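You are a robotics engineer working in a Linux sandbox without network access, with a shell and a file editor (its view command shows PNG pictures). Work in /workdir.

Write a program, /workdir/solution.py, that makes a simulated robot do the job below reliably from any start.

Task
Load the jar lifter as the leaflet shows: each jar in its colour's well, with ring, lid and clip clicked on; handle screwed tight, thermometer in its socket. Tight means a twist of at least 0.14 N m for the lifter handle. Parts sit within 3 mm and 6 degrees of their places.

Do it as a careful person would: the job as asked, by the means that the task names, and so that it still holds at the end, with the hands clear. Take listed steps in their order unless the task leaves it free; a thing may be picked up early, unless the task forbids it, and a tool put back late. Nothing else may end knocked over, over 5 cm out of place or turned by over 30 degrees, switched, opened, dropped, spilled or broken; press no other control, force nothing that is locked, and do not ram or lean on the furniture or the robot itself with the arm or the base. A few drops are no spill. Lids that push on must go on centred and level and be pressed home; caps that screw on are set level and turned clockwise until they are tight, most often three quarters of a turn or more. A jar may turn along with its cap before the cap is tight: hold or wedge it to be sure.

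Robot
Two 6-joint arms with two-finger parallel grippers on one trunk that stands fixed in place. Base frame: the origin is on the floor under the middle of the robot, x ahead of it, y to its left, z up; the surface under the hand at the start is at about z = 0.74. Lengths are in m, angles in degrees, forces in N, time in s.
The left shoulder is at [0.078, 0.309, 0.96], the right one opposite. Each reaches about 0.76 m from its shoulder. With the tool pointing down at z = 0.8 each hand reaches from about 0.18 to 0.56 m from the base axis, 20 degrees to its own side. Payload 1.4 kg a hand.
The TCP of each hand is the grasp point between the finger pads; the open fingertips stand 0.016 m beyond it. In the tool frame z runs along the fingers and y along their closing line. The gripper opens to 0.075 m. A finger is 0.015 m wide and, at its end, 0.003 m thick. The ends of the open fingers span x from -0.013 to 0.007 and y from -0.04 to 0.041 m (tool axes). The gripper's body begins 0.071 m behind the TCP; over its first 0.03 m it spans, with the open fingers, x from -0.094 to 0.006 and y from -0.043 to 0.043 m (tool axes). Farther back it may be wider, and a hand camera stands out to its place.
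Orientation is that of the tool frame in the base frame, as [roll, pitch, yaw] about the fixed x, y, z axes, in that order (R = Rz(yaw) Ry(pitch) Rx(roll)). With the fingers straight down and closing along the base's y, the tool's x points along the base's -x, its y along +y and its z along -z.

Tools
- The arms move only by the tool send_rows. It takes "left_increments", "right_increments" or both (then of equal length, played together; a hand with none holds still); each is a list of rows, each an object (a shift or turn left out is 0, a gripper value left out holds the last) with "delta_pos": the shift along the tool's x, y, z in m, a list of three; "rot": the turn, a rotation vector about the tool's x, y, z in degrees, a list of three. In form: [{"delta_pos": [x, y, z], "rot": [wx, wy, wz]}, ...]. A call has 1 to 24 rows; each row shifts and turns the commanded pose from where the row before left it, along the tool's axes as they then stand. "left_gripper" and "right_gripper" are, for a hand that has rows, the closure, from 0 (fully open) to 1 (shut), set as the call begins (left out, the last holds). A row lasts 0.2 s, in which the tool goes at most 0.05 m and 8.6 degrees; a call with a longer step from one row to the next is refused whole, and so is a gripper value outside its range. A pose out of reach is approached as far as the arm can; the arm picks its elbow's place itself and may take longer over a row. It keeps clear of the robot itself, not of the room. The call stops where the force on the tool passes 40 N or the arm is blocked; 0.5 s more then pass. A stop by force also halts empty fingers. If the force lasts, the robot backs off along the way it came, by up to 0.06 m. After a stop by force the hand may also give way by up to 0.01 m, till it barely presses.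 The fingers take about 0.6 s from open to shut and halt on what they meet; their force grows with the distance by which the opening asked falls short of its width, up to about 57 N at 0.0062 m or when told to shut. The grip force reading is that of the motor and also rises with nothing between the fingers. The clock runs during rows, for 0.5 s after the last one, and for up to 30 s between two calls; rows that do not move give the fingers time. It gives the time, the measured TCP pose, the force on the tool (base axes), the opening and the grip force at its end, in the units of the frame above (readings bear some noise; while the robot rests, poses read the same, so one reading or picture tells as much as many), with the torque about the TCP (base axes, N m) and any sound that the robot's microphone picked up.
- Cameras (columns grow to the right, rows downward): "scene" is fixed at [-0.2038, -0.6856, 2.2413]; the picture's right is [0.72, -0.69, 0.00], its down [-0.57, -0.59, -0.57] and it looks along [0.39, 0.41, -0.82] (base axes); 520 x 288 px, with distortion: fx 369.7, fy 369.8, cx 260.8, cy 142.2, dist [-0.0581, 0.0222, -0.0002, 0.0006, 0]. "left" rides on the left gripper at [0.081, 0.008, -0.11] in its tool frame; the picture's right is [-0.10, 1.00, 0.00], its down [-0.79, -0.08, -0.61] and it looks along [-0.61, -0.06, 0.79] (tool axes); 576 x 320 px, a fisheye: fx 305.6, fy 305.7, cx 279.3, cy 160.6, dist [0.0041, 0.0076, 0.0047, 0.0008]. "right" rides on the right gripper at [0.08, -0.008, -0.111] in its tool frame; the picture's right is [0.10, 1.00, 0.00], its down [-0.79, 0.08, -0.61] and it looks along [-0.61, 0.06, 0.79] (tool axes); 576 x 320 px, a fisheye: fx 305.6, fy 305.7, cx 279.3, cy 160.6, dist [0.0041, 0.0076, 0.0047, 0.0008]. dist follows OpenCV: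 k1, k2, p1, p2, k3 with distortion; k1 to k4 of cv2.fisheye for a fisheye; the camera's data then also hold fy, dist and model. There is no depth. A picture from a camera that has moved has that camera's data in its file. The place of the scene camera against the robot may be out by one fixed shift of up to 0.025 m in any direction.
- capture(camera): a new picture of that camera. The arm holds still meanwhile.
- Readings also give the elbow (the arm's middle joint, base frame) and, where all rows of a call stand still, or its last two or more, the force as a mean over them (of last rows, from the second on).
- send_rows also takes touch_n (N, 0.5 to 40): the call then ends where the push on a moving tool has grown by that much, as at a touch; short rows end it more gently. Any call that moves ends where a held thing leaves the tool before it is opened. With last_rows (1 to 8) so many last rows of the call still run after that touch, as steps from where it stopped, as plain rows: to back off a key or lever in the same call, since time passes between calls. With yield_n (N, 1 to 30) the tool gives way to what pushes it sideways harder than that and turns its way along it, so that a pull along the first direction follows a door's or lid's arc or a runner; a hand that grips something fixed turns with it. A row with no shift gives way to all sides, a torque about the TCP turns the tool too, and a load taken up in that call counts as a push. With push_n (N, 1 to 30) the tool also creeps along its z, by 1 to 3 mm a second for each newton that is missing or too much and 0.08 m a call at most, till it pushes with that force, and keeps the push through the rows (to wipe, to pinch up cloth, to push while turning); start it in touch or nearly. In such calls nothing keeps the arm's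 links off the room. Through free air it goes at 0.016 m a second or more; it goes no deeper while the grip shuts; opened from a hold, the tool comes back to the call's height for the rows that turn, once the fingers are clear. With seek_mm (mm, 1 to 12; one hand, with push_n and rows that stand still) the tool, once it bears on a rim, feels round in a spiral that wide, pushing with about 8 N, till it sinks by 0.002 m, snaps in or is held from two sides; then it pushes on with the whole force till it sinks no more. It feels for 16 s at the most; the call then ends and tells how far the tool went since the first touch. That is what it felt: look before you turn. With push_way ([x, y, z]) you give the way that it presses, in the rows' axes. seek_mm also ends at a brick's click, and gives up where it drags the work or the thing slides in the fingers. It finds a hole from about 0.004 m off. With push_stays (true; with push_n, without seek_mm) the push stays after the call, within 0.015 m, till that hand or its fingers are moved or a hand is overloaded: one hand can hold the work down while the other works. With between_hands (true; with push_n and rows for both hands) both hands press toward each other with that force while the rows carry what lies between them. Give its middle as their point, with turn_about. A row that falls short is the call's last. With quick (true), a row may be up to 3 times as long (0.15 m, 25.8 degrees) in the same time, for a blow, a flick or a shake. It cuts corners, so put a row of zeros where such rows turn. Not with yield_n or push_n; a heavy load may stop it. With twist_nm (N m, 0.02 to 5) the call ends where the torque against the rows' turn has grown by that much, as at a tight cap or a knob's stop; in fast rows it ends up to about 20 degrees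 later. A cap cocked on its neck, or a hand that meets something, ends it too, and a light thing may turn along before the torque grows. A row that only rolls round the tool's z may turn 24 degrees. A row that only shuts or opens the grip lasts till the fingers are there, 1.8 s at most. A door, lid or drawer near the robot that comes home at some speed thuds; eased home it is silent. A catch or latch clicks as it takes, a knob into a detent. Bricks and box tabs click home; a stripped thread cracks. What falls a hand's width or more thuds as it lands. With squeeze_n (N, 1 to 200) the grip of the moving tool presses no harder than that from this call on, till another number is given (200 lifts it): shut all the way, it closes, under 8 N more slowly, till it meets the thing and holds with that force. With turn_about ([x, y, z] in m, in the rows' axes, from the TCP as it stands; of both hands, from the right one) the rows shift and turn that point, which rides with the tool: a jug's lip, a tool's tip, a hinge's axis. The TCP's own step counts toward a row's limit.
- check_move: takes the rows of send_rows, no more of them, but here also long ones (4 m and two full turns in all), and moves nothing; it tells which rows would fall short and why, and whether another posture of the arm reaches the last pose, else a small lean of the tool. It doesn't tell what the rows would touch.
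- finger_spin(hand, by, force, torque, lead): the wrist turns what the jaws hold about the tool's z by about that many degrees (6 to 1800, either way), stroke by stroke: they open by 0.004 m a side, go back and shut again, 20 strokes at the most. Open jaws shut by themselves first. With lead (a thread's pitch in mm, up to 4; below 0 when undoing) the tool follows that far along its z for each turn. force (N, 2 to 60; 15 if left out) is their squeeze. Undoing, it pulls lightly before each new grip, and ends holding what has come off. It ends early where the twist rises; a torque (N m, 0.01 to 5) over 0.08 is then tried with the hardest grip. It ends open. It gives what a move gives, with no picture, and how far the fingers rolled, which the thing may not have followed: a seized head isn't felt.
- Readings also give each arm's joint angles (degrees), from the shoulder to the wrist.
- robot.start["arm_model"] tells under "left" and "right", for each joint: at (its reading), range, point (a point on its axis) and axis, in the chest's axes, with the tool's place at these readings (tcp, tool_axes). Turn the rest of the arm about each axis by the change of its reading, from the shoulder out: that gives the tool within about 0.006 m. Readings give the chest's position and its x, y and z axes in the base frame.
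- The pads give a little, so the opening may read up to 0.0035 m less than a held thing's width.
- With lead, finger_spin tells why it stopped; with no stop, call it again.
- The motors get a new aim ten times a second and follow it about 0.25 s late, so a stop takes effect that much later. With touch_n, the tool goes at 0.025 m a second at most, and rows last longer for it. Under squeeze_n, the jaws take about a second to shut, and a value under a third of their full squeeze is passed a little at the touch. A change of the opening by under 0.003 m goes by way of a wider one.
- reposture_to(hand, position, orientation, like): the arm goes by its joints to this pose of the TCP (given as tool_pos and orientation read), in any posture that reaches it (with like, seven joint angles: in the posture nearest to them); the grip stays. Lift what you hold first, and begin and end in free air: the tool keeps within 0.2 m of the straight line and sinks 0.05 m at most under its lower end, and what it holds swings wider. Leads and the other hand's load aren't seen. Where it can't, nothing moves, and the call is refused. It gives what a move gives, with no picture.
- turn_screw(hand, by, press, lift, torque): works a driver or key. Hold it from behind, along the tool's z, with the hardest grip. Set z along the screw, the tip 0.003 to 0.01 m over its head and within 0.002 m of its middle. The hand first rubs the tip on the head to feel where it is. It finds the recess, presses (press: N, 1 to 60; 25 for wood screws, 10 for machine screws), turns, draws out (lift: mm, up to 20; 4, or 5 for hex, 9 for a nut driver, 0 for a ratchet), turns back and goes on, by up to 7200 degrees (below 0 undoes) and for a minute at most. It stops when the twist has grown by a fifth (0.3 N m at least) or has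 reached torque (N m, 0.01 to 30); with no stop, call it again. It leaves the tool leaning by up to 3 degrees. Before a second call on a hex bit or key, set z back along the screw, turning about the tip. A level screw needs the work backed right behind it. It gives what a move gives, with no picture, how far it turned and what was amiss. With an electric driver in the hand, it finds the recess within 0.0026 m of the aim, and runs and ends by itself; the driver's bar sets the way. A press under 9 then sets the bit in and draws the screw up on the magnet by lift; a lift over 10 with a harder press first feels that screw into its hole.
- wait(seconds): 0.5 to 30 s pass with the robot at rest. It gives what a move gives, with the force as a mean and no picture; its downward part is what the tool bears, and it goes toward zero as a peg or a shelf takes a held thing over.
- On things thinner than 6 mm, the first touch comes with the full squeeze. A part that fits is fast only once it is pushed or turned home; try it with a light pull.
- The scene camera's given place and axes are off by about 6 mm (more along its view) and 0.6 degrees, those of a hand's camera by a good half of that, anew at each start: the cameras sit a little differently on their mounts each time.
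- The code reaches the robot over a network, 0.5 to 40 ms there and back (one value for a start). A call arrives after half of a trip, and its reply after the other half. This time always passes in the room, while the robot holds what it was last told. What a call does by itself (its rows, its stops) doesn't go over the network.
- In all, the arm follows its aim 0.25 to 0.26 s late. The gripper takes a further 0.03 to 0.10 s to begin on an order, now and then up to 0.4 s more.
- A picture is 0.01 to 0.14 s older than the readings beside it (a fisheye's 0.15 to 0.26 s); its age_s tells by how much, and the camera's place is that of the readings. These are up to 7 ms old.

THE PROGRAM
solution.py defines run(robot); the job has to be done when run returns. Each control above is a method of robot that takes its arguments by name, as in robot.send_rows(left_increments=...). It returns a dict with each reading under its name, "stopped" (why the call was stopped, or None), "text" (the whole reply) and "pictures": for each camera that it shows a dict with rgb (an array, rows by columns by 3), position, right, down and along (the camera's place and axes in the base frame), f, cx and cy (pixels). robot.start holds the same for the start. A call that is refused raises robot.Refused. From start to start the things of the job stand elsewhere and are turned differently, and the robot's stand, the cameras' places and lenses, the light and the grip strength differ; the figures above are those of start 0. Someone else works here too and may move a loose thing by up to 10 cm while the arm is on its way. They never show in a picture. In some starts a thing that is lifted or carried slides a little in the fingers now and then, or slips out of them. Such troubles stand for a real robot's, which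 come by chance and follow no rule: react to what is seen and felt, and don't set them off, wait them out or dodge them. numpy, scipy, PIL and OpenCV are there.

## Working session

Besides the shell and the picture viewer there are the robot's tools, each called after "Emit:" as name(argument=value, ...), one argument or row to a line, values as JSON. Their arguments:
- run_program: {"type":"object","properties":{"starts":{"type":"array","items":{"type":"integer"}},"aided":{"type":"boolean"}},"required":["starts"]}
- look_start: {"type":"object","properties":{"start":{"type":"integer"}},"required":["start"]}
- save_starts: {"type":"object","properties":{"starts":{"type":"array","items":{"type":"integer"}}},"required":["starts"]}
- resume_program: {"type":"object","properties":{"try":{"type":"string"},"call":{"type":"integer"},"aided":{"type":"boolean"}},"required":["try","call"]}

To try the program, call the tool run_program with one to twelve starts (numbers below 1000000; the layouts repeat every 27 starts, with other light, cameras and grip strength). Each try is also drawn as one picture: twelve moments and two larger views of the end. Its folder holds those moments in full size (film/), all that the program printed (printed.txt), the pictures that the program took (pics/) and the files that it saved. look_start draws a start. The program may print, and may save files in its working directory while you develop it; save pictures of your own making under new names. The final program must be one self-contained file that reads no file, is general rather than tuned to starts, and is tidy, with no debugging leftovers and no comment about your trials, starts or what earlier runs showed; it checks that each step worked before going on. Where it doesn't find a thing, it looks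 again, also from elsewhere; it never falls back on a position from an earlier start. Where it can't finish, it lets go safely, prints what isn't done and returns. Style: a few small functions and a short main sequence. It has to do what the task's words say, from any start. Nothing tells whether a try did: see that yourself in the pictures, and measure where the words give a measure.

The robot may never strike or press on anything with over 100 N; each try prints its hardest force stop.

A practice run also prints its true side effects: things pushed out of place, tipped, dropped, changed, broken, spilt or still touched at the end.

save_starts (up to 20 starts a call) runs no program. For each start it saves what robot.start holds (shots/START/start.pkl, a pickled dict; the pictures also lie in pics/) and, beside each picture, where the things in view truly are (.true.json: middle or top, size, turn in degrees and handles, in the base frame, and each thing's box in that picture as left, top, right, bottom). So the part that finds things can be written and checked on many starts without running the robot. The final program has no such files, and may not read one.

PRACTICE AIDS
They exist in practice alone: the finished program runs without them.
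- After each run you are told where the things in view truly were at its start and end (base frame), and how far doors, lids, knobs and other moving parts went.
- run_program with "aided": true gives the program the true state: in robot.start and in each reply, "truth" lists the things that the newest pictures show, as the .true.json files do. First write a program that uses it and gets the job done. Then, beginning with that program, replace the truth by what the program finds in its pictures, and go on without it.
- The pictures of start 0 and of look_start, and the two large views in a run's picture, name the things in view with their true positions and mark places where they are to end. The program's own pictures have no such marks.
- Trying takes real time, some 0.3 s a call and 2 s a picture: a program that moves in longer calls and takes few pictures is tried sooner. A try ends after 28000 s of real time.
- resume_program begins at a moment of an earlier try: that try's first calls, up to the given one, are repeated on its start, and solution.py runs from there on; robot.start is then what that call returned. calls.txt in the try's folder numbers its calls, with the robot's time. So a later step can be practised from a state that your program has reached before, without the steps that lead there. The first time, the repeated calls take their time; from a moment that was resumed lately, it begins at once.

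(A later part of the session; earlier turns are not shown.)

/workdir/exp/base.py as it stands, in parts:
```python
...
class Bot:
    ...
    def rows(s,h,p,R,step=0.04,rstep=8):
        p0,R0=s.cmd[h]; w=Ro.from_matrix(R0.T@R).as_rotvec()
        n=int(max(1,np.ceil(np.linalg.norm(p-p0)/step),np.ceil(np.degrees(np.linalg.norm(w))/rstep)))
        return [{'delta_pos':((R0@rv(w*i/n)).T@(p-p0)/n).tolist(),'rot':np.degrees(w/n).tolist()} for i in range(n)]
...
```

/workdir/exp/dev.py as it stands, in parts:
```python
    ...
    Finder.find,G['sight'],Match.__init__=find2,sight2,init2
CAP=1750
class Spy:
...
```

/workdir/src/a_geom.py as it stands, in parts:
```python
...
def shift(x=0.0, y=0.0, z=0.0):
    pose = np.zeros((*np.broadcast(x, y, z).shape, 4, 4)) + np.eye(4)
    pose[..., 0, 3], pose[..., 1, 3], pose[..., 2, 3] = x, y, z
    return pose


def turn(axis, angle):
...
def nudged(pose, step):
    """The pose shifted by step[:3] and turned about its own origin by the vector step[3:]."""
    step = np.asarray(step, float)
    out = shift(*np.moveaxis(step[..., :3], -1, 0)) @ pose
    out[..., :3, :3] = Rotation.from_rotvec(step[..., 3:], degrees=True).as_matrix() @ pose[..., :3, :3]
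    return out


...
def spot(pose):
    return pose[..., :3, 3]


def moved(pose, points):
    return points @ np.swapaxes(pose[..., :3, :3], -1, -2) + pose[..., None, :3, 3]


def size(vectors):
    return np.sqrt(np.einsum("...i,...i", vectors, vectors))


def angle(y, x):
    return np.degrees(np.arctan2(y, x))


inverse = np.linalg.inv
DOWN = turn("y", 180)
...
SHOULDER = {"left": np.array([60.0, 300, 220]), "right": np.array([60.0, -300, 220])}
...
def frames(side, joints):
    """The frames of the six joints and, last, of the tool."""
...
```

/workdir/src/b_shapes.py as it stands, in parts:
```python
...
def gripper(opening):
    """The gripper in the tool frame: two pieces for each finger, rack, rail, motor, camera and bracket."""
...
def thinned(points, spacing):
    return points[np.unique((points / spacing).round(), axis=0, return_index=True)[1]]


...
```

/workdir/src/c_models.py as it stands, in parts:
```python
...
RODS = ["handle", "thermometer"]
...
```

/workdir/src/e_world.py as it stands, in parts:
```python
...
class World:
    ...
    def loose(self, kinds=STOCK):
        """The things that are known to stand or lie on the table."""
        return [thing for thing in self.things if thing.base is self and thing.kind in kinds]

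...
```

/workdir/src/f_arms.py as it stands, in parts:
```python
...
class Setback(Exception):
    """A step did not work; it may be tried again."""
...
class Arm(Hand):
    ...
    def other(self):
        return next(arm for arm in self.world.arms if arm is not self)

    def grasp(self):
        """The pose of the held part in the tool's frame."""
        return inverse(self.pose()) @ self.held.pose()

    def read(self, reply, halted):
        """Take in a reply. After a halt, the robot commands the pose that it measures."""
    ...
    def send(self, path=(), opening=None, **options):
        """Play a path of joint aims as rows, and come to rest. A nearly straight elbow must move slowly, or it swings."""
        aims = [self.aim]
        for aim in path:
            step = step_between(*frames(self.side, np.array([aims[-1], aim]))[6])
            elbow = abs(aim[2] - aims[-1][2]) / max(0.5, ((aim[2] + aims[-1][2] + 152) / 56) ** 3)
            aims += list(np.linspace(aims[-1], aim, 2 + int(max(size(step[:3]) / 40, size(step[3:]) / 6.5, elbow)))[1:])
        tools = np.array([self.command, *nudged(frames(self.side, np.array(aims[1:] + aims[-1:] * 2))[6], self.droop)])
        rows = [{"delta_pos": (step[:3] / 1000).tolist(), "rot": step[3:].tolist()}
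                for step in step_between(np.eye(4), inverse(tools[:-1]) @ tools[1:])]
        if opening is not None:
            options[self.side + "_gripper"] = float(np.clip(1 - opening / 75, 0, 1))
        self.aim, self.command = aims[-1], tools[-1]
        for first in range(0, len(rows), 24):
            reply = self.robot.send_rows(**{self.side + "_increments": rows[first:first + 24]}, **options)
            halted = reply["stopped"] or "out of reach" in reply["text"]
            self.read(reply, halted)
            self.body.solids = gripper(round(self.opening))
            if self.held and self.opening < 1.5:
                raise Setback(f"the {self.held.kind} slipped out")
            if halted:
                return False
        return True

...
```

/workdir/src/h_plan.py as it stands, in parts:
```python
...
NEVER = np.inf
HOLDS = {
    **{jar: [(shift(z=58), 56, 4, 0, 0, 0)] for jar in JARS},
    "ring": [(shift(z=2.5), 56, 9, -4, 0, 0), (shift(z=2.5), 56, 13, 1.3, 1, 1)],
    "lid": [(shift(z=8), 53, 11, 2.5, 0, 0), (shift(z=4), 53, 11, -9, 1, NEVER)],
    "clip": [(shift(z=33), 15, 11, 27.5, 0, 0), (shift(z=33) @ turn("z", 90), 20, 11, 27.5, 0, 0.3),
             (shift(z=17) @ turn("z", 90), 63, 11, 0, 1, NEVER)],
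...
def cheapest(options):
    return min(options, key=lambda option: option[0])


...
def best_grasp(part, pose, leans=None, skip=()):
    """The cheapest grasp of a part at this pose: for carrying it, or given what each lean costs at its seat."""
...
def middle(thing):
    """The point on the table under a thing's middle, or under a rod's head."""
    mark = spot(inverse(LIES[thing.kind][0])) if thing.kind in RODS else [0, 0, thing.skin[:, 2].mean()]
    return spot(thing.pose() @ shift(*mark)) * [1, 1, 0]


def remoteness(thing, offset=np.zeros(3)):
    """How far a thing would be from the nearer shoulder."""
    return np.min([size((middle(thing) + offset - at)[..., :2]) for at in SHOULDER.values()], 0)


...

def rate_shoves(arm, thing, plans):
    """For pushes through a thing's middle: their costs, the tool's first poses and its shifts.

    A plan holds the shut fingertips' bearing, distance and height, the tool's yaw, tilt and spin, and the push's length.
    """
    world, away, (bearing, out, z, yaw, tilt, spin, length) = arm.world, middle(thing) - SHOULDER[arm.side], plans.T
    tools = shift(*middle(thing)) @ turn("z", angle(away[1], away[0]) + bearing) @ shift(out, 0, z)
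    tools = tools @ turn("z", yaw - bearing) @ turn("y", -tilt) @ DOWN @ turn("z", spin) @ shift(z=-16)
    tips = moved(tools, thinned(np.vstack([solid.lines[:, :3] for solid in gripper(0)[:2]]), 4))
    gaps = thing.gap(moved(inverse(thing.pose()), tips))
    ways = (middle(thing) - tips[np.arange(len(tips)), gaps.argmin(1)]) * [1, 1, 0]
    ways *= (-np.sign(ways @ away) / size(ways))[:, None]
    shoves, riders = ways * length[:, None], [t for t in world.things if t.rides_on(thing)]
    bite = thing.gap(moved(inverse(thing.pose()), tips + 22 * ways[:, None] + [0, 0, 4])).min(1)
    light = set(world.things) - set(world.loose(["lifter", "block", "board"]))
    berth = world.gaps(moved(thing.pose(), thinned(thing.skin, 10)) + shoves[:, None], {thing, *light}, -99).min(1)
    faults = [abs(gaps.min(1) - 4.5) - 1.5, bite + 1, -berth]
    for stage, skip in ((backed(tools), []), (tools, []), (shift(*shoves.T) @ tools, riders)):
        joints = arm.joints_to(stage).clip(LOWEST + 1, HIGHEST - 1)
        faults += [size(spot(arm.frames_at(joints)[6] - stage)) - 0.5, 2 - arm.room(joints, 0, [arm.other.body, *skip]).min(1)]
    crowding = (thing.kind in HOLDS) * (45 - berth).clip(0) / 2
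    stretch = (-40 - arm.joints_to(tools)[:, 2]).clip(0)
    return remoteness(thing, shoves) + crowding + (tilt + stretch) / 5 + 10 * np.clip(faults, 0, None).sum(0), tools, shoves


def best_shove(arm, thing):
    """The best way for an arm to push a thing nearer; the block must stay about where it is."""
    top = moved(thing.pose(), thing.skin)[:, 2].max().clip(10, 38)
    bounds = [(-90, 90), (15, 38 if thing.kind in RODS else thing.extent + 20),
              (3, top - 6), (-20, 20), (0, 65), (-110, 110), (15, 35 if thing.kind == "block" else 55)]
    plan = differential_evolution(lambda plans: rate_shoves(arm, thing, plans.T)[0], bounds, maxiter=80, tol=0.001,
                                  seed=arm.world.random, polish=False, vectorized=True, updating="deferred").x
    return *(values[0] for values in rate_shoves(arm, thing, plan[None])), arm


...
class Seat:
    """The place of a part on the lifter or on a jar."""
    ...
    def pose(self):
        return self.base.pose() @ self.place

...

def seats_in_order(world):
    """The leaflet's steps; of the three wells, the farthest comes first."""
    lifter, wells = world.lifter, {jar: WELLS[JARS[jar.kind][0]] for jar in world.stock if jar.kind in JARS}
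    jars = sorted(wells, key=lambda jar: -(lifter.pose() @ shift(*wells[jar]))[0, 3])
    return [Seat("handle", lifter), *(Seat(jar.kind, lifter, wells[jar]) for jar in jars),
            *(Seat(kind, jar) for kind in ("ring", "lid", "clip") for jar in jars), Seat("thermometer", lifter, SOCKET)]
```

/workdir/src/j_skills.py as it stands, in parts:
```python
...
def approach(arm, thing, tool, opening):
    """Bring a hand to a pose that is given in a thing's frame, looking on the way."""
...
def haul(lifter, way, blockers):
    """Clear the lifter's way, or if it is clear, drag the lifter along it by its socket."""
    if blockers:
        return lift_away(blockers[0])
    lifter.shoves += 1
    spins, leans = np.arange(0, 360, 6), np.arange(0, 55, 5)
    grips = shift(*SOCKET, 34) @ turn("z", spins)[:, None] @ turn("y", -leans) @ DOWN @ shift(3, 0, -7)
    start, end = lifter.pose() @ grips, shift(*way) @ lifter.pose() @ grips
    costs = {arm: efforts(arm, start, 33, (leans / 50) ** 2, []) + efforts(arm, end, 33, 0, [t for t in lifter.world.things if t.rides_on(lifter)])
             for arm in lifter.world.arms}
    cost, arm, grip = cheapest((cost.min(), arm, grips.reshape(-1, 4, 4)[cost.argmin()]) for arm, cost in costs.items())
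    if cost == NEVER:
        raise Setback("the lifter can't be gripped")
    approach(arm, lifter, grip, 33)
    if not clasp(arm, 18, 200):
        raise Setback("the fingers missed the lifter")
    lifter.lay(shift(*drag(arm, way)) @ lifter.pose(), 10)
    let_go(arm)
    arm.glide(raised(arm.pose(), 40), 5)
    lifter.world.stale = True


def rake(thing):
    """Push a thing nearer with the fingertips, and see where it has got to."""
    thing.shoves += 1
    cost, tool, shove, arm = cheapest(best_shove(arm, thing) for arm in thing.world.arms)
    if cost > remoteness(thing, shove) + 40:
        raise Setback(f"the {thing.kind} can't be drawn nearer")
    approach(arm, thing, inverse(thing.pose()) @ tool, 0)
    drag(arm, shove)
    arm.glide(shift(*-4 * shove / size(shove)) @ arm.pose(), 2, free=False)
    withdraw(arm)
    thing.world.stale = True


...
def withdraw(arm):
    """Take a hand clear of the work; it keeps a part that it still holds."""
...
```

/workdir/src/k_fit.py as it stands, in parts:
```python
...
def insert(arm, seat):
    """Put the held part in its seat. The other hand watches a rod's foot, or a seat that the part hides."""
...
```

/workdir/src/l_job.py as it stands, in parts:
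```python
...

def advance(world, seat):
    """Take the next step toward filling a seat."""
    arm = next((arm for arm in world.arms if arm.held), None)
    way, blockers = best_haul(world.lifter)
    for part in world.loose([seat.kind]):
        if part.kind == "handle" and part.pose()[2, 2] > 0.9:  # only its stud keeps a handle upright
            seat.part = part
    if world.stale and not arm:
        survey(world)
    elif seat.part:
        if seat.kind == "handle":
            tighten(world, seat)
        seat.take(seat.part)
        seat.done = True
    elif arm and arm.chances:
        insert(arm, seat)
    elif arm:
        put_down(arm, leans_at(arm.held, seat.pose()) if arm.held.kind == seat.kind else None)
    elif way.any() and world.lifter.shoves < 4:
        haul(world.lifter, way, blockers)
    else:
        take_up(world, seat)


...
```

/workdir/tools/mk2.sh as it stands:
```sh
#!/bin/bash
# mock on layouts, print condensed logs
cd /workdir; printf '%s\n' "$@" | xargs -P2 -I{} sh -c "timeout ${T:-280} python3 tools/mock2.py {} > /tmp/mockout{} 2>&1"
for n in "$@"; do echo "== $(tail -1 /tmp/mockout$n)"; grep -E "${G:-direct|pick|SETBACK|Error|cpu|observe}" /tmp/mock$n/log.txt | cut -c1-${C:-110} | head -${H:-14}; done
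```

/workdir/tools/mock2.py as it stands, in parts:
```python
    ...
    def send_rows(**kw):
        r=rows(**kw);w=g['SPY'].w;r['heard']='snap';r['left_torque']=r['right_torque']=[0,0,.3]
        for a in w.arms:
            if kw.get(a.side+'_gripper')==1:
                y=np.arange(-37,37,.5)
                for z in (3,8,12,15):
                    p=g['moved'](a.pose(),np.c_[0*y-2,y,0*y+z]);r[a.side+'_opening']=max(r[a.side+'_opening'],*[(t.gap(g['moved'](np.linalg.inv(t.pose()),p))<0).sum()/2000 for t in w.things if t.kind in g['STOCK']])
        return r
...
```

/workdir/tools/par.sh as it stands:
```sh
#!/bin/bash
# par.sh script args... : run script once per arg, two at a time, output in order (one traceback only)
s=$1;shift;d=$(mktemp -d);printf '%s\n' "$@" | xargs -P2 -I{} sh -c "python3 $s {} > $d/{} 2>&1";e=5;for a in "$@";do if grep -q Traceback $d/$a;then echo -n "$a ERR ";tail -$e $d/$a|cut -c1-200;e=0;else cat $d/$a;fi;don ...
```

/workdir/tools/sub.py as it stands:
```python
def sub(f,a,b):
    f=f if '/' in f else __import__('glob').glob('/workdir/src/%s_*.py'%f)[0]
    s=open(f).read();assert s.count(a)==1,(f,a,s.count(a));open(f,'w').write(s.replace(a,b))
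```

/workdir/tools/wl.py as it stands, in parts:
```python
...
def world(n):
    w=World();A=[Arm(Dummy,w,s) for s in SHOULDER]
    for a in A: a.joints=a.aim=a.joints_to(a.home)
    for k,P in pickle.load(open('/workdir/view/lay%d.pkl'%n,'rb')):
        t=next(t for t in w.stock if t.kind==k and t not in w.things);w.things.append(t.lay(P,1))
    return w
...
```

```bash
cd /workdir && cat > /tmp/e.py <<'EOF'
exec(open('/workdir/tools/sub.py').read())
sub('j','''    if cost == NEVER:
        raise Setback("the lifter can't be gripped")
    approach(arm, lifter, grip, 33)''','''    if cost == NEVER:
        return
    approach(arm, lifter, grip, 33)''')
sub('f','''        tools = np.array([self.command, *nudged(frames(self.side, np.array(aims[1:] + aims[-1:] * 2))[6], self.droop)])
''','''        aims += aims[-1:] * 2
        tools = np.array([self.command, *nudged(frames(self.side, np.array(aims[1:]))[6], self.droop)])
''')
sub('f','''        self.aim, self.command = aims[-1], tools[-1]
        for first in range(0, len(rows), 24):
            reply = self.robot.send_rows(**{self.side + "_increments": rows[first:first + 24]}, **options)
''','''        for first in range(0, len(rows), 24):
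            try:
                reply = self.robot.send_rows(**{self.side + "_increments": rows[first:first + 24]}, **options)
            except self.robot.Refused as refusal:
                raise Setback(f"a move was refused: {refusal}") from None
            self.aim, self.command = aims[:first + 25][-1], tools[:first + 25][-1]
''')
EOF
python3 /tmp/e.py && ./mk exp/none.py && G='SETBACK|Error|cpu|haul|rake|File' H=8 tools/mk2.sh 22 10; sed -n 1,200p /tmp/mock22/log.txt | grep -v ' see ' | sed -n 1,30p | cut -c1-160
```

```text
== mock 22 465 1166.7999999999997
[0] > haul lifter [-124.9 -12.0 0.0] ()
[61] SETBACK insert the left arm finds no free way
[465] cpu 61.65
== mock 10 451 1132.0000000000005
[0] > haul lifter [-55.8 -3.5 0.0] ()
[22] > rake block
[362] > haul lifter [-59.1 -12.9 0.0] ()
[362] > haul lifter [-59.1 -12.9 0.0] ()
[362] > haul lifter [-59.1 -12.9 0.0] ()
[451] cpu 69.64
[0] > <lambda> 
[0] > survey 
[0] > fill [handle/lift]
[0] > haul lifter [-124.9 -12.0 0.0] ()
[4] AT [-0.6 1.0 0.0 -0.0 -0.0 0.2] q [36 52 -15 -37 0 83] cant0 droop [0.0 -0.0 0.0 -0.0 -0.0 -0.0]
[35] > survey 
[35] > pick handle <R w14 lean-70 c0.5> 0
[40] AT [-0.3 0.8 0.0 0.7 0.2 0.1] q [19 58 -22 -52 -1 -8] cant1 droop [-0.0 0.0 0.0 -0.0 -0.0 0.0]
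[42] > put_down R 
[47] > release R [160 173 7] .. R
[51] < release T
[51] > pick handle <L w32 lean56 c2.0> 2
[58] AT [-0.5 -0.7 0.0 0.0 0.0 -0.1] q [-27 54 2 -26 -8 14] cant0 droop [-0.0 -0.0 0.0 -0.0 0.0 0.0]
[60] > insert L [handle/lift]
[61] SETBACK insert the left arm finds no free way
[67] > insert L [handle/lift]
[72] > observe R [326.7 -0.3 35.2] (lifter handle)
[77] < observe T
[78] AIM [1.9 -1.1 14.2 -0.1 0.1 42.1] calls 1
[83] HOME F [1.0 0.7 14.0 -0.0 -0.0 -17.9] Fz [0 0 0 0] snapsnapsnapsnapsnapsnap
[83] > release L [327 0 30] .. R
[87] < release T
[87] SEATED [handle/lift] [-0.0 0.0 4.5 0.0 -0.0 -0.0]
[87] > tighten [handle/lift]
[102] STROKE 126 20 [30, 30, 30, 30, 30, 30] err[-232.3 126.7 90.4] at[559 -127 12] t86/0.0 y-76 [455 12 21] t0/0.0 y-1
[103] > inspect R [handle/lift] handle
[103] > observe R [326.7 -0.3 35.2] (lifter handle)
[111] < observe T
[111] < inspect T
[111] INSPECT T [0.0 -0.0 0.0 0.0 -0.0 -0.0]
```

```bash
cd /workdir && cat tools/plot2.py | head -30; cat tools/wl.py; cat tools/s1.py; python3 tools/plot2.py 5 17 21 10; sed -n 60,140p src/a_geom.py
```

```text
exec(open('/workdir/tools/wl.py').read())
COL=dict(grey=(170,170,170),green=(0,180,0),orange=(0,140,255),apricot=(0,140,255),purple=(130,0,100),red=(0,0,255),gold=(0,210,210),black=(0,0,0),steel=(255,120,0),brown=(60,100,150),any=(90,90,90),glass=(230,220,200))
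def plot(w,title,S=.36):
    P=lambda p:np.c_[240-p[:,1]*S,330-p[:,0]*S].round().astype(np.int32)
    im=np.full((320,480,3),255,np.uint8)
    for s in SHOULDER.values():
        c=tuple(P(s[None])[0].tolist());cv2.circle(im,c,4,(0,0,0),-1)
        for r in(480,650): cv2.circle(im,c,int(r*S),(220,220,220),1)
    for t in sorted(w.things,key=lambda t:t.pose()[2,3]):
        if t.kind=='hand':continue
        for s in t.solids: cv2.fillConvexPoly(im,cv2.convexHull(P(moved(t.pose(),np.vstack([s.skin,s.edges(np.ones(3))[:,:3]])))),COL[s.paint] if t.kind!='shelf' else (235,235,235))
    cv2.putText(im,str(title),(5,20),0,0.7,(0,0,0),2);cv2.rectangle(im,(0,0),(479,319),(0,0,0),1);return im
if __name__=='__main__': mont([plot(world(int(n)),n) for n in sys.argv[1:]],'view/a.png',4,1.0)
exec(open('/workdir/tools/core.py').read())
LAYS=sorted(int(f.split('lay')[-1][:-4]) for f in glob.glob('/workdir/view/lay[0-9]*.pkl'))
def world(n):
    w=World();A=[Arm(Dummy,w,s) for s in SHOULDER]
    for a in A: a.joints=a.aim=a.joints_to(a.home)
    for k,P in pickle.load(open('/workdir/view/lay%d.pkl'%n,'rb')):
        t=next(t for t in w.stock if t.kind==k and t not in w.things);w.things.append(t.lay(P,1))
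    return w
def rad(t): return min(size((spot(t.pose()@shift(z=125*(t.kind in RODS)))-s)[:2]) for s in SHOULDER.values())
# seat feasibility per layout: least cost of each seat for each arm (everything loose removed)
exec(open('/workdir/tools/wl.py').read())
a=sys.argv[1].split(':');w=world(int(a[0]));L=w.lifter
if len(a)>1: L.lay(shift(float(a[1]),float(a[2]))@turn('z',float(a[3])),1)
w.things=[t for t in w.things if t.kind not in HOLDS and (len(a)==1 or t.kind not in('block','board'))]
out=[];tot=0
for s in seats_in_order(w):
    p=next(t for t in w.stock if t.kind==s.kind and t not in w.things)
    le=leans_at(p,s.pose());c=[min(v.min() for (a_,h),v in le.items() if a_ is arm) for arm in w.arms]
    out.append('%s%.1f/%.1f'%(s.kind[0],*c));tot+=np.minimum(c,5).sum()
    s.take(p);w.things.append(p)
print(sys.argv[1],' '.join(out),'=%.1f'%tot)

def angle(y, x):
    return np.degrees(np.arctan2(y, x))


inverse = np.linalg.inv
DOWN = turn("y", 180)

# ----------------------------------------------------------------------------------- kinematics

TABLE = 740.0
SHOULDER = {"left": np.array([60.0, 300, 220]), "right": np.array([60.0, -300, 220])}
AXES = "zyyyxz"
LINKS = [shift(20), shift(z=264), shift(245, 0, 60), shift(z=-74), shift(), shift(-44, 0, -166.3) @ DOWN]
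LOWEST = np.array([-140, -80, -64, -175, -85, -115])
HIGHEST = np.array([140, 112, 75, -5, 85, 115])


def pose_from(position, axes):
    """A pose from the robot's readings, which are in metres from the floor."""
    pose = shift(*np.multiply(position, 1000) - [0, 0, TABLE])
    pose[:3, :3] = axes
    return pose


def frames(side, joints):
    """The frames of the six joints and, last, of the tool."""
    out = [shift(*SHOULDER[side])]
    for axis, link, joint in zip(AXES, LINKS, np.moveaxis(joints, -1, 0)):
        out[-1] = out[-1] @ turn(axis, joint)
        out.append(out[-1] @ link)
    return out


def stance_for(side, tool):
    """The arm's heading, its wrist's reach and height, and the tool's spin, tilt and cant."""
    wrist = tool @ inverse(LINKS[5])
    x, y, z = np.moveaxis(spot(wrist) - SHOULDER[side], -1, 0)
    m = turn("z", -angle(y, x)) @ wrist
    pitch = np.arctan2(m[..., 0, 2], m[..., 2, 2])
    return np.stack([angle(y, x), np.hypot(x, y) - 20 + 74 * np.sin(pitch), z + 74 * np.cos(pitch),
                     angle(m[..., 1, 0], m[..., 0, 0]), angle(-m[..., 2, 0], size(m[..., :2, 0])),
                     angle(m[..., 2, 1], m[..., 2, 2])], -1)


def joints_at(stance):
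    """Joint angles for a stance; out of reach, the elbow comes out past its limit."""
    heading, out, up, spin, tilt, cant = np.moveaxis(stance, -1, 0)
    upper, fore = 264, np.hypot(245, 60)
    bend = np.arccos(np.clip((out**2 + up**2 - upper**2 - fore**2) / (2 * upper * fore), -1, 1))
    shoulder = angle(out, up) - angle(fore * np.sin(bend), upper + fore * np.cos(bend))
    elbow, m = np.degrees(bend) - angle(245, 60), turn("z", spin) @ turn("y", tilt) @ turn("x", cant)
    return np.stack([heading, shoulder, elbow, angle(m[..., 0, 2], m[..., 2, 2]) - shoulder - elbow,
                     angle(-m[..., 1, 2], size(m[..., 1, :2])), angle(m[..., 1, 0], m[..., 1, 1])], -1)


def joints_for(side, tool):
    return joints_at(stance_for(side, tool))


def slack(joints):
    """How far the joints are from the nearest limit."""
    return np.minimum(joints - LOWEST, HIGHEST - joints).min(-1)


def limited(joints):
    return np.clip(joints, LOWEST - 1, HIGHEST + 1)


def torques(chain, point, force):
    """Joint torques (N m) from a force (N) at a point."""
    return np.stack([np.sum(f[..., :3, "xyz".index(axis)] * np.cross(point - spot(f), force), -1)
                     for axis, f in zip(AXES, chain)], -1) / 1000


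def weight_torques(chain):
    centres = spot(chain[2]), spot(chain[3]), spot(chain[6] @ shift(-41, 0, -120))
    return sum(torques(chain, centre, [0, 0, -weight]) * (np.arange(6) < bearers)
               for centre, weight, bearers in zip(centres, (12, 9, 9), (2, 3, 6)))
```

View /workdir/view/a.png

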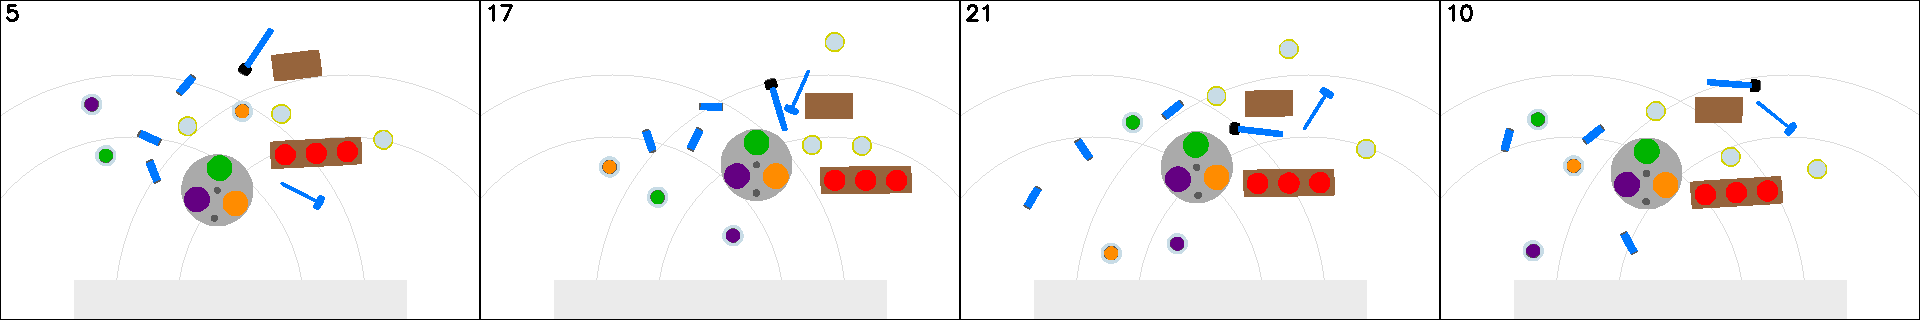

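```bash
cd /workdir && cat > tools/r2.py <<'EOF'
# per layout: things with no grasp (ignoring other loose parts), their remoteness and best shove
exec(open('/workdir/tools/wl.py').read())
n=int(sys.argv[1]);w=world(n)
for t in w.loose(HOLDS):
    if remoteness(t)>590:
        g=best_grasp(t,t.pose(),skip=[o for o in w.loose(HOLDS) if o is not t])
        s=''
        if g.cost==NEVER:
            c,tool,sh,a=cheapest(best_shove(a,t) for a in w.arms);s='shove fault %.0f len %.0f'%(c-remoteness(t,sh),size(sh))
        print(n,t.kind,middle(t)[:2].round(),'r%.0f'%remoteness(t),'c%.1f'%g.cost,s)
EOF
tools/par.sh tools/r2.py $(seq 0 26) 2>&1 | sort -n
```

```text
0 gooseberry jar [671.0 255.0] r613 c0.8 
0 lid [ 739.0 -248.0] r681 cinf shove fault 33 len 55
1 handle [678.0 204.0] r625 c2.6 
2 handle [ 698.0 -213.0] r644 cinf shove fault 30 len 50
2 thermometer [622.0  -9.0] r633 c1.2 
3 handle [ 696.0 -225.0] r640 c2.0 
4 lid [607.0  52.0] r600 c1.0 
4 thermometer [ 751.0 -150.0] r707 c2.2 
5 apricot jar [609.0  -5.0] r623 c0.9 
5 clip [681.0 151.0] r639 c1.2 
5 handle [726.0 -12.0] r725 cinf shove fault 23 len 39
6 handle [ 677.0 -248.0] r619 cinf shove fault 29 len 52
7 plum jar [629.0 139.0] r591 c0.7 
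8 handle [639.0  86.0] r617 c2.0 
8 lid [658.0 -57.0] r646 c2.0 
9 lid [646.0 122.0] r613 c1.0 
9 thermometer [ 758.0 -185.0] r708 cinf shove fault 22 len 54
10 handle [ 678.0 -207.0] r625 cinf shove fault 30 len 53
10 lid [609.0  69.0] r596 c0.9 
11 clip [652.0 297.0] r592 c0.6 
11 clip [670.0 113.0] r638 c1.2 
11 handle [684.0  48.0] r672 c4.0 
11 lid [ 667.0 -321.0] r608 c1.2 
12 lid [ 716.0 -333.0] r657 cinf shove fault 32 len 55
13 apricot jar [642.0 100.0] r615 c0.9 
13 lid [ 730.0 -318.0] r670 c2.6 
13 lid [591.0 -29.0] r596 c0.9 
14 clip [675.0 -83.0] r652 c1.2 
14 handle [618.0  35.0] r618 c0.9 
14 lid [ 718.0 -305.0] r658 c1.6 
15 handle [602.0 -14.0] r613 c1.1 
15 lid [ 726.0 -125.0] r688 cinf shove fault 17 len 55
15 thermometer [609.0  53.0] r602 c0.4 
16 handle [ 721.0 -197.0] r669 c1.4 
16 plum jar [702.0 303.0] r642 c1.1 
17 clip [622.0  26.0] r625 c1.0 
17 handle [ 684.0 -143.0] r643 c0.8 
17 lid [ 801.0 -317.0] r741 cinf shove fault 16 len 41
18 handle [731.0 -39.0] r720 cinf shove fault 23 len 55
18 lid [ 734.0 -250.0] r675 c2.8 
19 apricot jar [624.0 -45.0] r620 c0.9 
19 handle [ 685.0 -211.0] r632 cinf shove fault 29 len 27
19 lid [ 649.0 -425.0] r602 c1.1 
20 handle [ 662.0 -116.0] r629 cinf shove fault 29 len 55
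20 lid [ 684.0 -335.0] r625 c1.2 
20 lid [603.0  39.0] r602 c1.0 
20 thermometer [ 728.0 -221.0] r673 c1.8 
21 clip [613.0  77.0] r596 c0.8 
21 lid [ 782.0 -245.0] r724 cinf shove fault 15 len 35
21 lid [651.0 -45.0] r644 c1.4 
21 thermometer [ 660.0 -351.0] r602 c0.8 
22 gooseberry jar [649.0  73.0] r631 c0.9 
22 lid [651.0 -29.0] r651 c1.6 
22 thermometer [ 756.0 -275.0] r697 c6.4 
23 apricot jar [704.0 447.0] r660 c1.2 
23 handle [659.0  86.0] r636 c3.1 
23 lid [ 686.0 -308.0] r626 c1.2 
24 handle [ 683.0 -374.0] r627 c3.5 
25 clip [639.0 139.0] r601 c0.7 
25 gooseberry jar [706.0 252.0] r648 c1.1 
25 lid [628.0 -48.0] r622 c1.2 
25 thermometer [ 758.0 -309.0] r698 c1.8 
26 plum jar [623.0  13.0] r632 c1.0 
```

```bash
cd /workdir && grep -n "stale\|class World" -A1 src/e_world.py | head -30; cat > /tmp/e.py <<'EOF'
exec(open('/workdir/tools/sub.py').read())
sub('h','''def rate_shoves(arm, thing, plans):
    """For pushes through a thing's middle: their costs, the tool's first poses and its shifts.

    A plan holds the shut fingertips' bearing, distance and height, the tool's yaw, tilt and spin, and the push's length.
    """
    world, away, (bearing, out, z, yaw, tilt, spin, length) = arm.world, middle(thing) - SHOULDER[arm.side], plans.T
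''','''def prod(arm):
    """What an arm pushes with, in its tool's frame: the end and the sides of the held rod or of the shut fingers."""
    if arm.held:
        return spot(arm.grasp()), moved(arm.grasp(), arm.held.skin[arm.held.skin[:, 2] < 50])
    return np.array([0, 0, 16]), thinned(np.vstack([solid.lines[:, :3] for solid in gripper(0)[:2]]), 4)


def rate_shoves(arm, thing, plans):
    """For pushes through a thing's middle: their costs, the tool's first poses and its shifts.

    A plan holds the prod's bearing, distance and height, the tool's yaw, tilt and spin, and the push's length.
    """
    world, away, (end, sides) = arm.world, middle(thing) - SHOULDER[arm.side], prod(arm)
    bearing, out, z, yaw, tilt, spin, length = plans.T
''')
sub('h','''@ DOWN @ turn("z", spin) @ shift(z=-16)
    tips = moved(tools, thinned(np.vstack([solid.lines[:, :3] for solid in gripper(0)[:2]]), 4))
''','''@ DOWN @ turn("z", spin) @ shift(*-end)
    tips = moved(tools, sides)
''')
sub('h','''    bounds = [(-90, 90), (15, 38 if thing.kind in RODS else thing.extent + 20),
              (3, top - 6), (-20, 20), (0, 65), (-110, 110), (15, 35 if thing.kind == "block" else 55)]
''','''    bounds = [(-90, 90), (15, 38 if thing.kind in RODS else thing.extent + 20), (3, top - 6), (-20, 20)]
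    bounds += [(50, 90), (-30, 30), (15, 90)] if arm.held else [(0, 65), (-110, 110), (15, 35 if thing.kind == "block" else 55)]
''')
sub('h','''def seats_in_order(world):''','''def behind(thing):
    """A seat for the thermometer that has it reach down behind a far thing."""
    seat, away = Seat("thermometer", thing), min((middle(thing) - at for at in SHOULDER.values()), key=size)
    seat.place = inverse(thing.pose()) @ shift(*middle(thing)) @ turn("z", angle(away[1], away[0])) @ shift(50, 0, 25) @ turn("y", -28)
    return seat


def seats_in_order(world):''')
sub('j','''    """Push a thing nearer with the fingertips, and see where it has got to."""
    thing.shoves += 1
    cost, tool, shove, arm = cheapest(best_shove(arm, thing) for arm in thing.world.arms)
    if cost > remoteness(thing, shove) + 40:
        raise Setback(f"the {thing.kind} can't be drawn nearer")
''','''    """Push a thing nearer; where the fingers fall short, send for the thermometer to reach it with."""
    world, thing.shoves = thing.world, thing.shoves + 1
    cost, tool, shove, arm = cheapest(best_shove(arm, thing) for arm in world.arms if not arm.other.held)
    short = remoteness(thing, shove) > 700 and not arm.held and thing.kind not in ("thermometer", "block")
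    world.errand, arm.chances = behind(thing) if short else None, 0
    if short:
        return
    if cost > remoteness(thing, shove) + 40:
        raise Setback(f"the {thing.kind} can't be drawn nearer")
''')
sub('j','''    withdraw(arm)
    thing.world.stale = True
''','''    withdraw(arm)
    world.stale = True
''')
sub('l','''    elif arm and arm.chances:
        insert(arm, seat)
''','''    elif arm and arm.chances and world.errand:
        rake(seat.base)
    elif arm and arm.chances:
        insert(arm, seat)
''')
sub('l','''            advance(world, seat)
        except Setback as setback:
            print("Setback:", setback)
            setbacks, shaken = setbacks + 1, True
''','''            advance(world, world.errand or seat)
        except Setback as setback:
            print("Setback:", setback)
            setbacks, shaken, world.errand = setbacks + 1, True, None
''')
EOF
python3 /tmp/e.py; sed -n 1,110p src/e_world.py
```

```text
4:class World:
5-    """The filter's state and covariance, and the things whose poses it holds."""
--
11:        self.lifter, self.stale = self.stock[0], True
12-
# ---------------------------------------------------------------------------------------- world


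class World:
    """The filter's state and covariance, and the things whose poses it holds."""

    def __init__(self):
        self.state, self.cov, self.random = np.zeros(0), np.zeros((0, 0)), np.random.default_rng(0)
        self.arms, self.things = [], [Thing(self, "shelf")]
        self.stock = [Thing(self, kind) for kind in STOCK]
        self.lifter, self.stale = self.stock[0], True

    def loose(self, kinds=STOCK):
        """The things that are known to stand or lie on the table."""
        return [thing for thing in self.things if thing.base is self and thing.kind in kinds]

    def claim(self, spread):
        """Add states with these standard deviations, and return their indices."""
        count = len(spread)
        self.state, self.cov = np.pad(self.state, (0, count)), np.pad(self.cov, (0, count))
        slots = np.arange(len(self.state))[-count:]
        self.fade(slots, spread, 0)
        return slots

    def fade(self, slots, spread, keep=1.0):
        """Keep a share of what is known about some states, and add fresh doubt."""
        scale = np.ones(len(self.state))
        scale[slots] = keep
        self.state, self.cov = self.state * scale, self.cov * np.outer(scale, scale)
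        self.cov[slots, slots] += np.square(spread)

    def pose(self, state=None):
        return np.eye(4)

    def unhidden(self, points, eye, things):
        depth = np.zeros(len(points))
        for thing in things:
            local = moved(inverse(thing.pose()), np.vstack([points, eye]))
            depth += sum(s.passed(local[:-1], local[-1]) for s in thing.solids if s.paint != "glass")
        return depth < 0.5

    def gaps(self, points, skip=(), floor=0):
        """How far each point is from the table and from the things."""
        flat = points.reshape(-1, 3)
        gaps, squares = flat[:, 2] - floor, size(flat) ** 2
        for thing in set(self.things) - set(skip) if len(flat) else ():
            pose = thing.pose()
            near, = np.nonzero(squares - flat @ (2 * spot(pose)) < (thing.extent + 70) ** 2 - size(spot(pose)) ** 2)
            if len(near):
                gaps[near] = np.minimum(gaps[near], thing.gap(moved(inverse(pose), flat[near])) - thing.berth)
        return gaps.reshape(points.shape[:-1])


class Thing:
    """Some solids that ride on a base: the world, a hand or another thing."""

    def __init__(self, world, kind, solids=None):
        self.world, self.kind, self.solids = world, kind, solids or SHAPES[kind]
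        self.skin = np.vstack([solid.skin for solid in self.solids])
        self.slots, self.extent = world.claim([0.01] * 6), size(self.skin).max()
        self.base, self.pivot, self.place = world, np.eye(4), np.eye(4)
        self.berth, self.shoves, self.fallen = {"hand": 30, "shelf": 32}.get(kind, 0), 0, False

    def rides_on(self, thing):
        return self is thing or isinstance(self.base, Thing) and self.base.rides_on(thing)

    def gap(self, points):
        return np.min([solid.gap(points) for solid in self.solids], 0)

    def put(self, base, pose, spread, pivot=None):
        """Set it on a base; the spread is along and about the axes of a pivot, or else of the base."""
        place = inverse(base.pose()) @ pose
        self.base, self.pivot = base, shift(*spot(place)) if pivot is None else inverse(base.pose()) @ pivot
        self.place = inverse(self.pivot) @ place
        self.world.fade(self.slots, spread, 0)
        return self

    def askew(self, pose):
        """Whether it would lean on something at this pose; rings also lie true on their pegs."""
        rests = [lie for lie in LIES[self.kind] if abs(lie[2, :3]).max() > 0.98] + [shift(z=20)] * (self.kind == "ring")
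        return self.kind in HOLDS and size((rests - pose)[:, 2] * [20, 20, 20, 1]).min() > 2.5

    def lay(self, pose, doubt):
        """Set it on the table; a rod's tip may also rest on something."""
        if self.askew(pose):
            return self.put(self.world, pose, [doubt] * 3 + [70 * doubt / self.extent] * 3, shift(*moved(pose, self.skin).mean(0)))
        rod, turns = self.kind in RODS, self.kind in TURNS or abs(pose[2, 2]) < 0.5
        yaw, tilt = doubt * 40 / self.extent * turns + 0.01, 0.5 * doubt * rod + 0.04
        head = pose @ inverse(LIES[self.kind][0]) @ shift(z=18) if rod else None
        return self.put(self.world, pose, [doubt, doubt, tilt / 2, tilt, 0.04, yaw], head)

    def jolt(self, distance):
        """Allow for its having slid about so far on the table or in the fingers."""
        rod = self.kind in RODS
        ways = [1, 1, rod / 7, rod / 2, 0, self.kind in TURNS] if self.base is self.world else [0.7, 0.07, 0.7, 0.3, 1.4, 0.3]
        self.world.fade(self.slots, distance * np.array(ways))

    def pose(self, state=None):
        state = self.world.state if state is None else state
        return self.base.pose(state) @ self.pivot @ nudged(np.eye(4), state[..., self.slots]) @ self.place


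class Match:
    """The best fit of a thing to a picture, within what the filter allows."""

    def __init__(self, picture, thing):
        self.picture, self.thing, self.world = picture, thing, thing.world
        self.mask = picture.inside if thing.kind == "fingers" else picture.free
        self.edge = self.colour = self.seen = self.merit = 0.0
        self.z = np.zeros(6)
```

```bash
cd /workdir && sed -i 's/self.lifter, self.stale = self.stock\[0\], True/self.lifter, self.stale, self.errand = self.stock[0], True, None/' src/e_world.py && ./mk exp/none.py && cat tools/mock2.py && G='SETBACK|Error|cpu|haul|rake|File|SHOVE|pick (th|lid|han)' H=24 tools/mk2.sh 17 21
```

```text
# logic test: layout known, vision always agrees, fingers stop on the part. mock2.py N
import os,sys;sys.path.insert(0,'/workdir/tools')
from mock import *
def build(n,d):
    m=Mock(n);os.system('rm -rf '+d);os.makedirs(d);os.chdir(d);g={};exec(compile(open(os.environ.get('SOL','/workdir/solution.py')).read(),os.environ.get('SOL','/workdir/solution.py'),'exec'),g)
    lay=pickle.load(open('/workdir/view/lay%d.pkl'%n,'rb'))
    def survey(w):
        w.stale=False
        if w.lifter in w.things: return
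        for k,P in lay:
            t=next(t for t in w.stock if t.kind==k and t not in w.things);w.things.append(t.lay(P,1))
    g.update(calibrate=lambda w:None,survey=survey,sight=lambda p,t:True,freeze=lambda w:{})
    ins=g['instrument']
    def instrument():
        ins();g['sight']=lambda p,t:True;ct=g['catch_thread'];g['catch_thread']=lambda *a:ct(*a) or True;g['Seat'].holds=lambda s,p:True;g['Arm'].look=lambda s,*t:[True]*len(t);g['watch']=lambda *a:True;rk=g['rake'];ch=g['cheapest'];L=[];g['cheapest']=lambda o:L.append(ch(o)) or L[-1];g['rake']=lambda t:(rk(t),t.lay(g['shift'](*L[-1][2]*.9)@t.pose(),1))
    g['instrument']=instrument;rows=m.send_rows;m.width={}
    def send_rows(**kw):
        r=rows(**kw);w=g['SPY'].w;r['heard']='snap';r['left_torque']=r['right_torque']=[0,0,.3]
        for a in w.arms:
            if kw.get(a.side+'_gripper')==1:
                y=np.arange(-37,37,.5)
                for z in (3,8,12,15):
                    p=g['moved'](a.pose(),np.c_[0*y-2,y,0*y+z]);r[a.side+'_opening']=max(r[a.side+'_opening'],*[(t.gap(g['moved'](np.linalg.inv(t.pose()),p))<0).sum()/2000 for t in w.things if t.kind in g['STOCK']])
        return r
    m.send_rows=send_rows;return m,g
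if __name__=='__main__':
    m,g=build(int(sys.argv[1]),'/tmp/mock'+sys.argv[1]);g['run'](m);print('mock',sys.argv[1],m.n,m.r['time'])
== mock 17 565 1383.999999999995
[0] > haul lifter [-129.9 100.0 0.0] (plum jar)
[14] > haul lifter [-129.9 100.0 0.0] ()
[64] > pick handle <R w14 lean119 c1.0> 0
[78] > pick handle <R w32 lean49 c1.7> 2
[279] > pick lid1 <R w53 lean10 c0.5> 2
[296] > pick lid0 <R w53 lean0 c0.4> 2
[318] > rake lid2
[318] SHOVE L r741 c9350 [-44.8 31.7] tilt65
[318] SHOVE R r741 c754 [-5.5 41.4] tilt64
[318] > pick thermometer <R w38 lean-49 c1.4> 0
[335] > pick thermometer <R w38 lean49 c1.7> 2
[343] > rake lid2
[343] SHOVE R r736 c672 [-89.6 -2.0] tilt68
[379] > pick lid2 <R w53 lean40 c3.3> 0
[396] > pick lid2 <L w53 lean5 c0.5> 2
[520] > pick thermometer <R w38 lean49 c1.6> 2
[565] cpu 61.40
== mock 21 517 1235.199999999999
[0] > haul lifter [-83.7 -10.2 0.0] ()
[29] > pick handle <R w14 lean91 c0.6> 0
[46] > pick handle <R w32 lean49 c1.5> 2
[257] > pick lid1 <R w53 lean15 c0.5> 2
[276] > pick lid0 <R w53 lean40 c1.3> 2
[295] > rake lid2
[295] SHOVE L r724 c8128 [-45.0 31.6] tilt65
[295] SHOVE R r724 c733 [-11.3 39.6] tilt60
[295] > pick thermometer <R w6 lean112 c0.8> 0
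[311] > pick thermometer <R w38 lean42 c1.5> 2
[318] > rake lid2
[318] SHOVE R r717 c669 [-79.5 -41.4] tilt60
[356] > pick lid2 <R w53 lean45 c1.8> 0
[371] > pick lid2 <R w53 lean0 c0.5> 2
[478] > pick thermometer <R w38 lean42 c1.4> 2
[517] cpu 65.67
```

```bash
cd /workdir && sed -i 's/^CAP=1750/CAP=1900/' exp/dev.py && ./mk exp/none.py && cp -r src bak/src_030 && free -m
```

```text
               total        used        free      shared  buff/cache   available
Mem:            3984         390        3173          13         686        3594
Swap:              0           0           0
```

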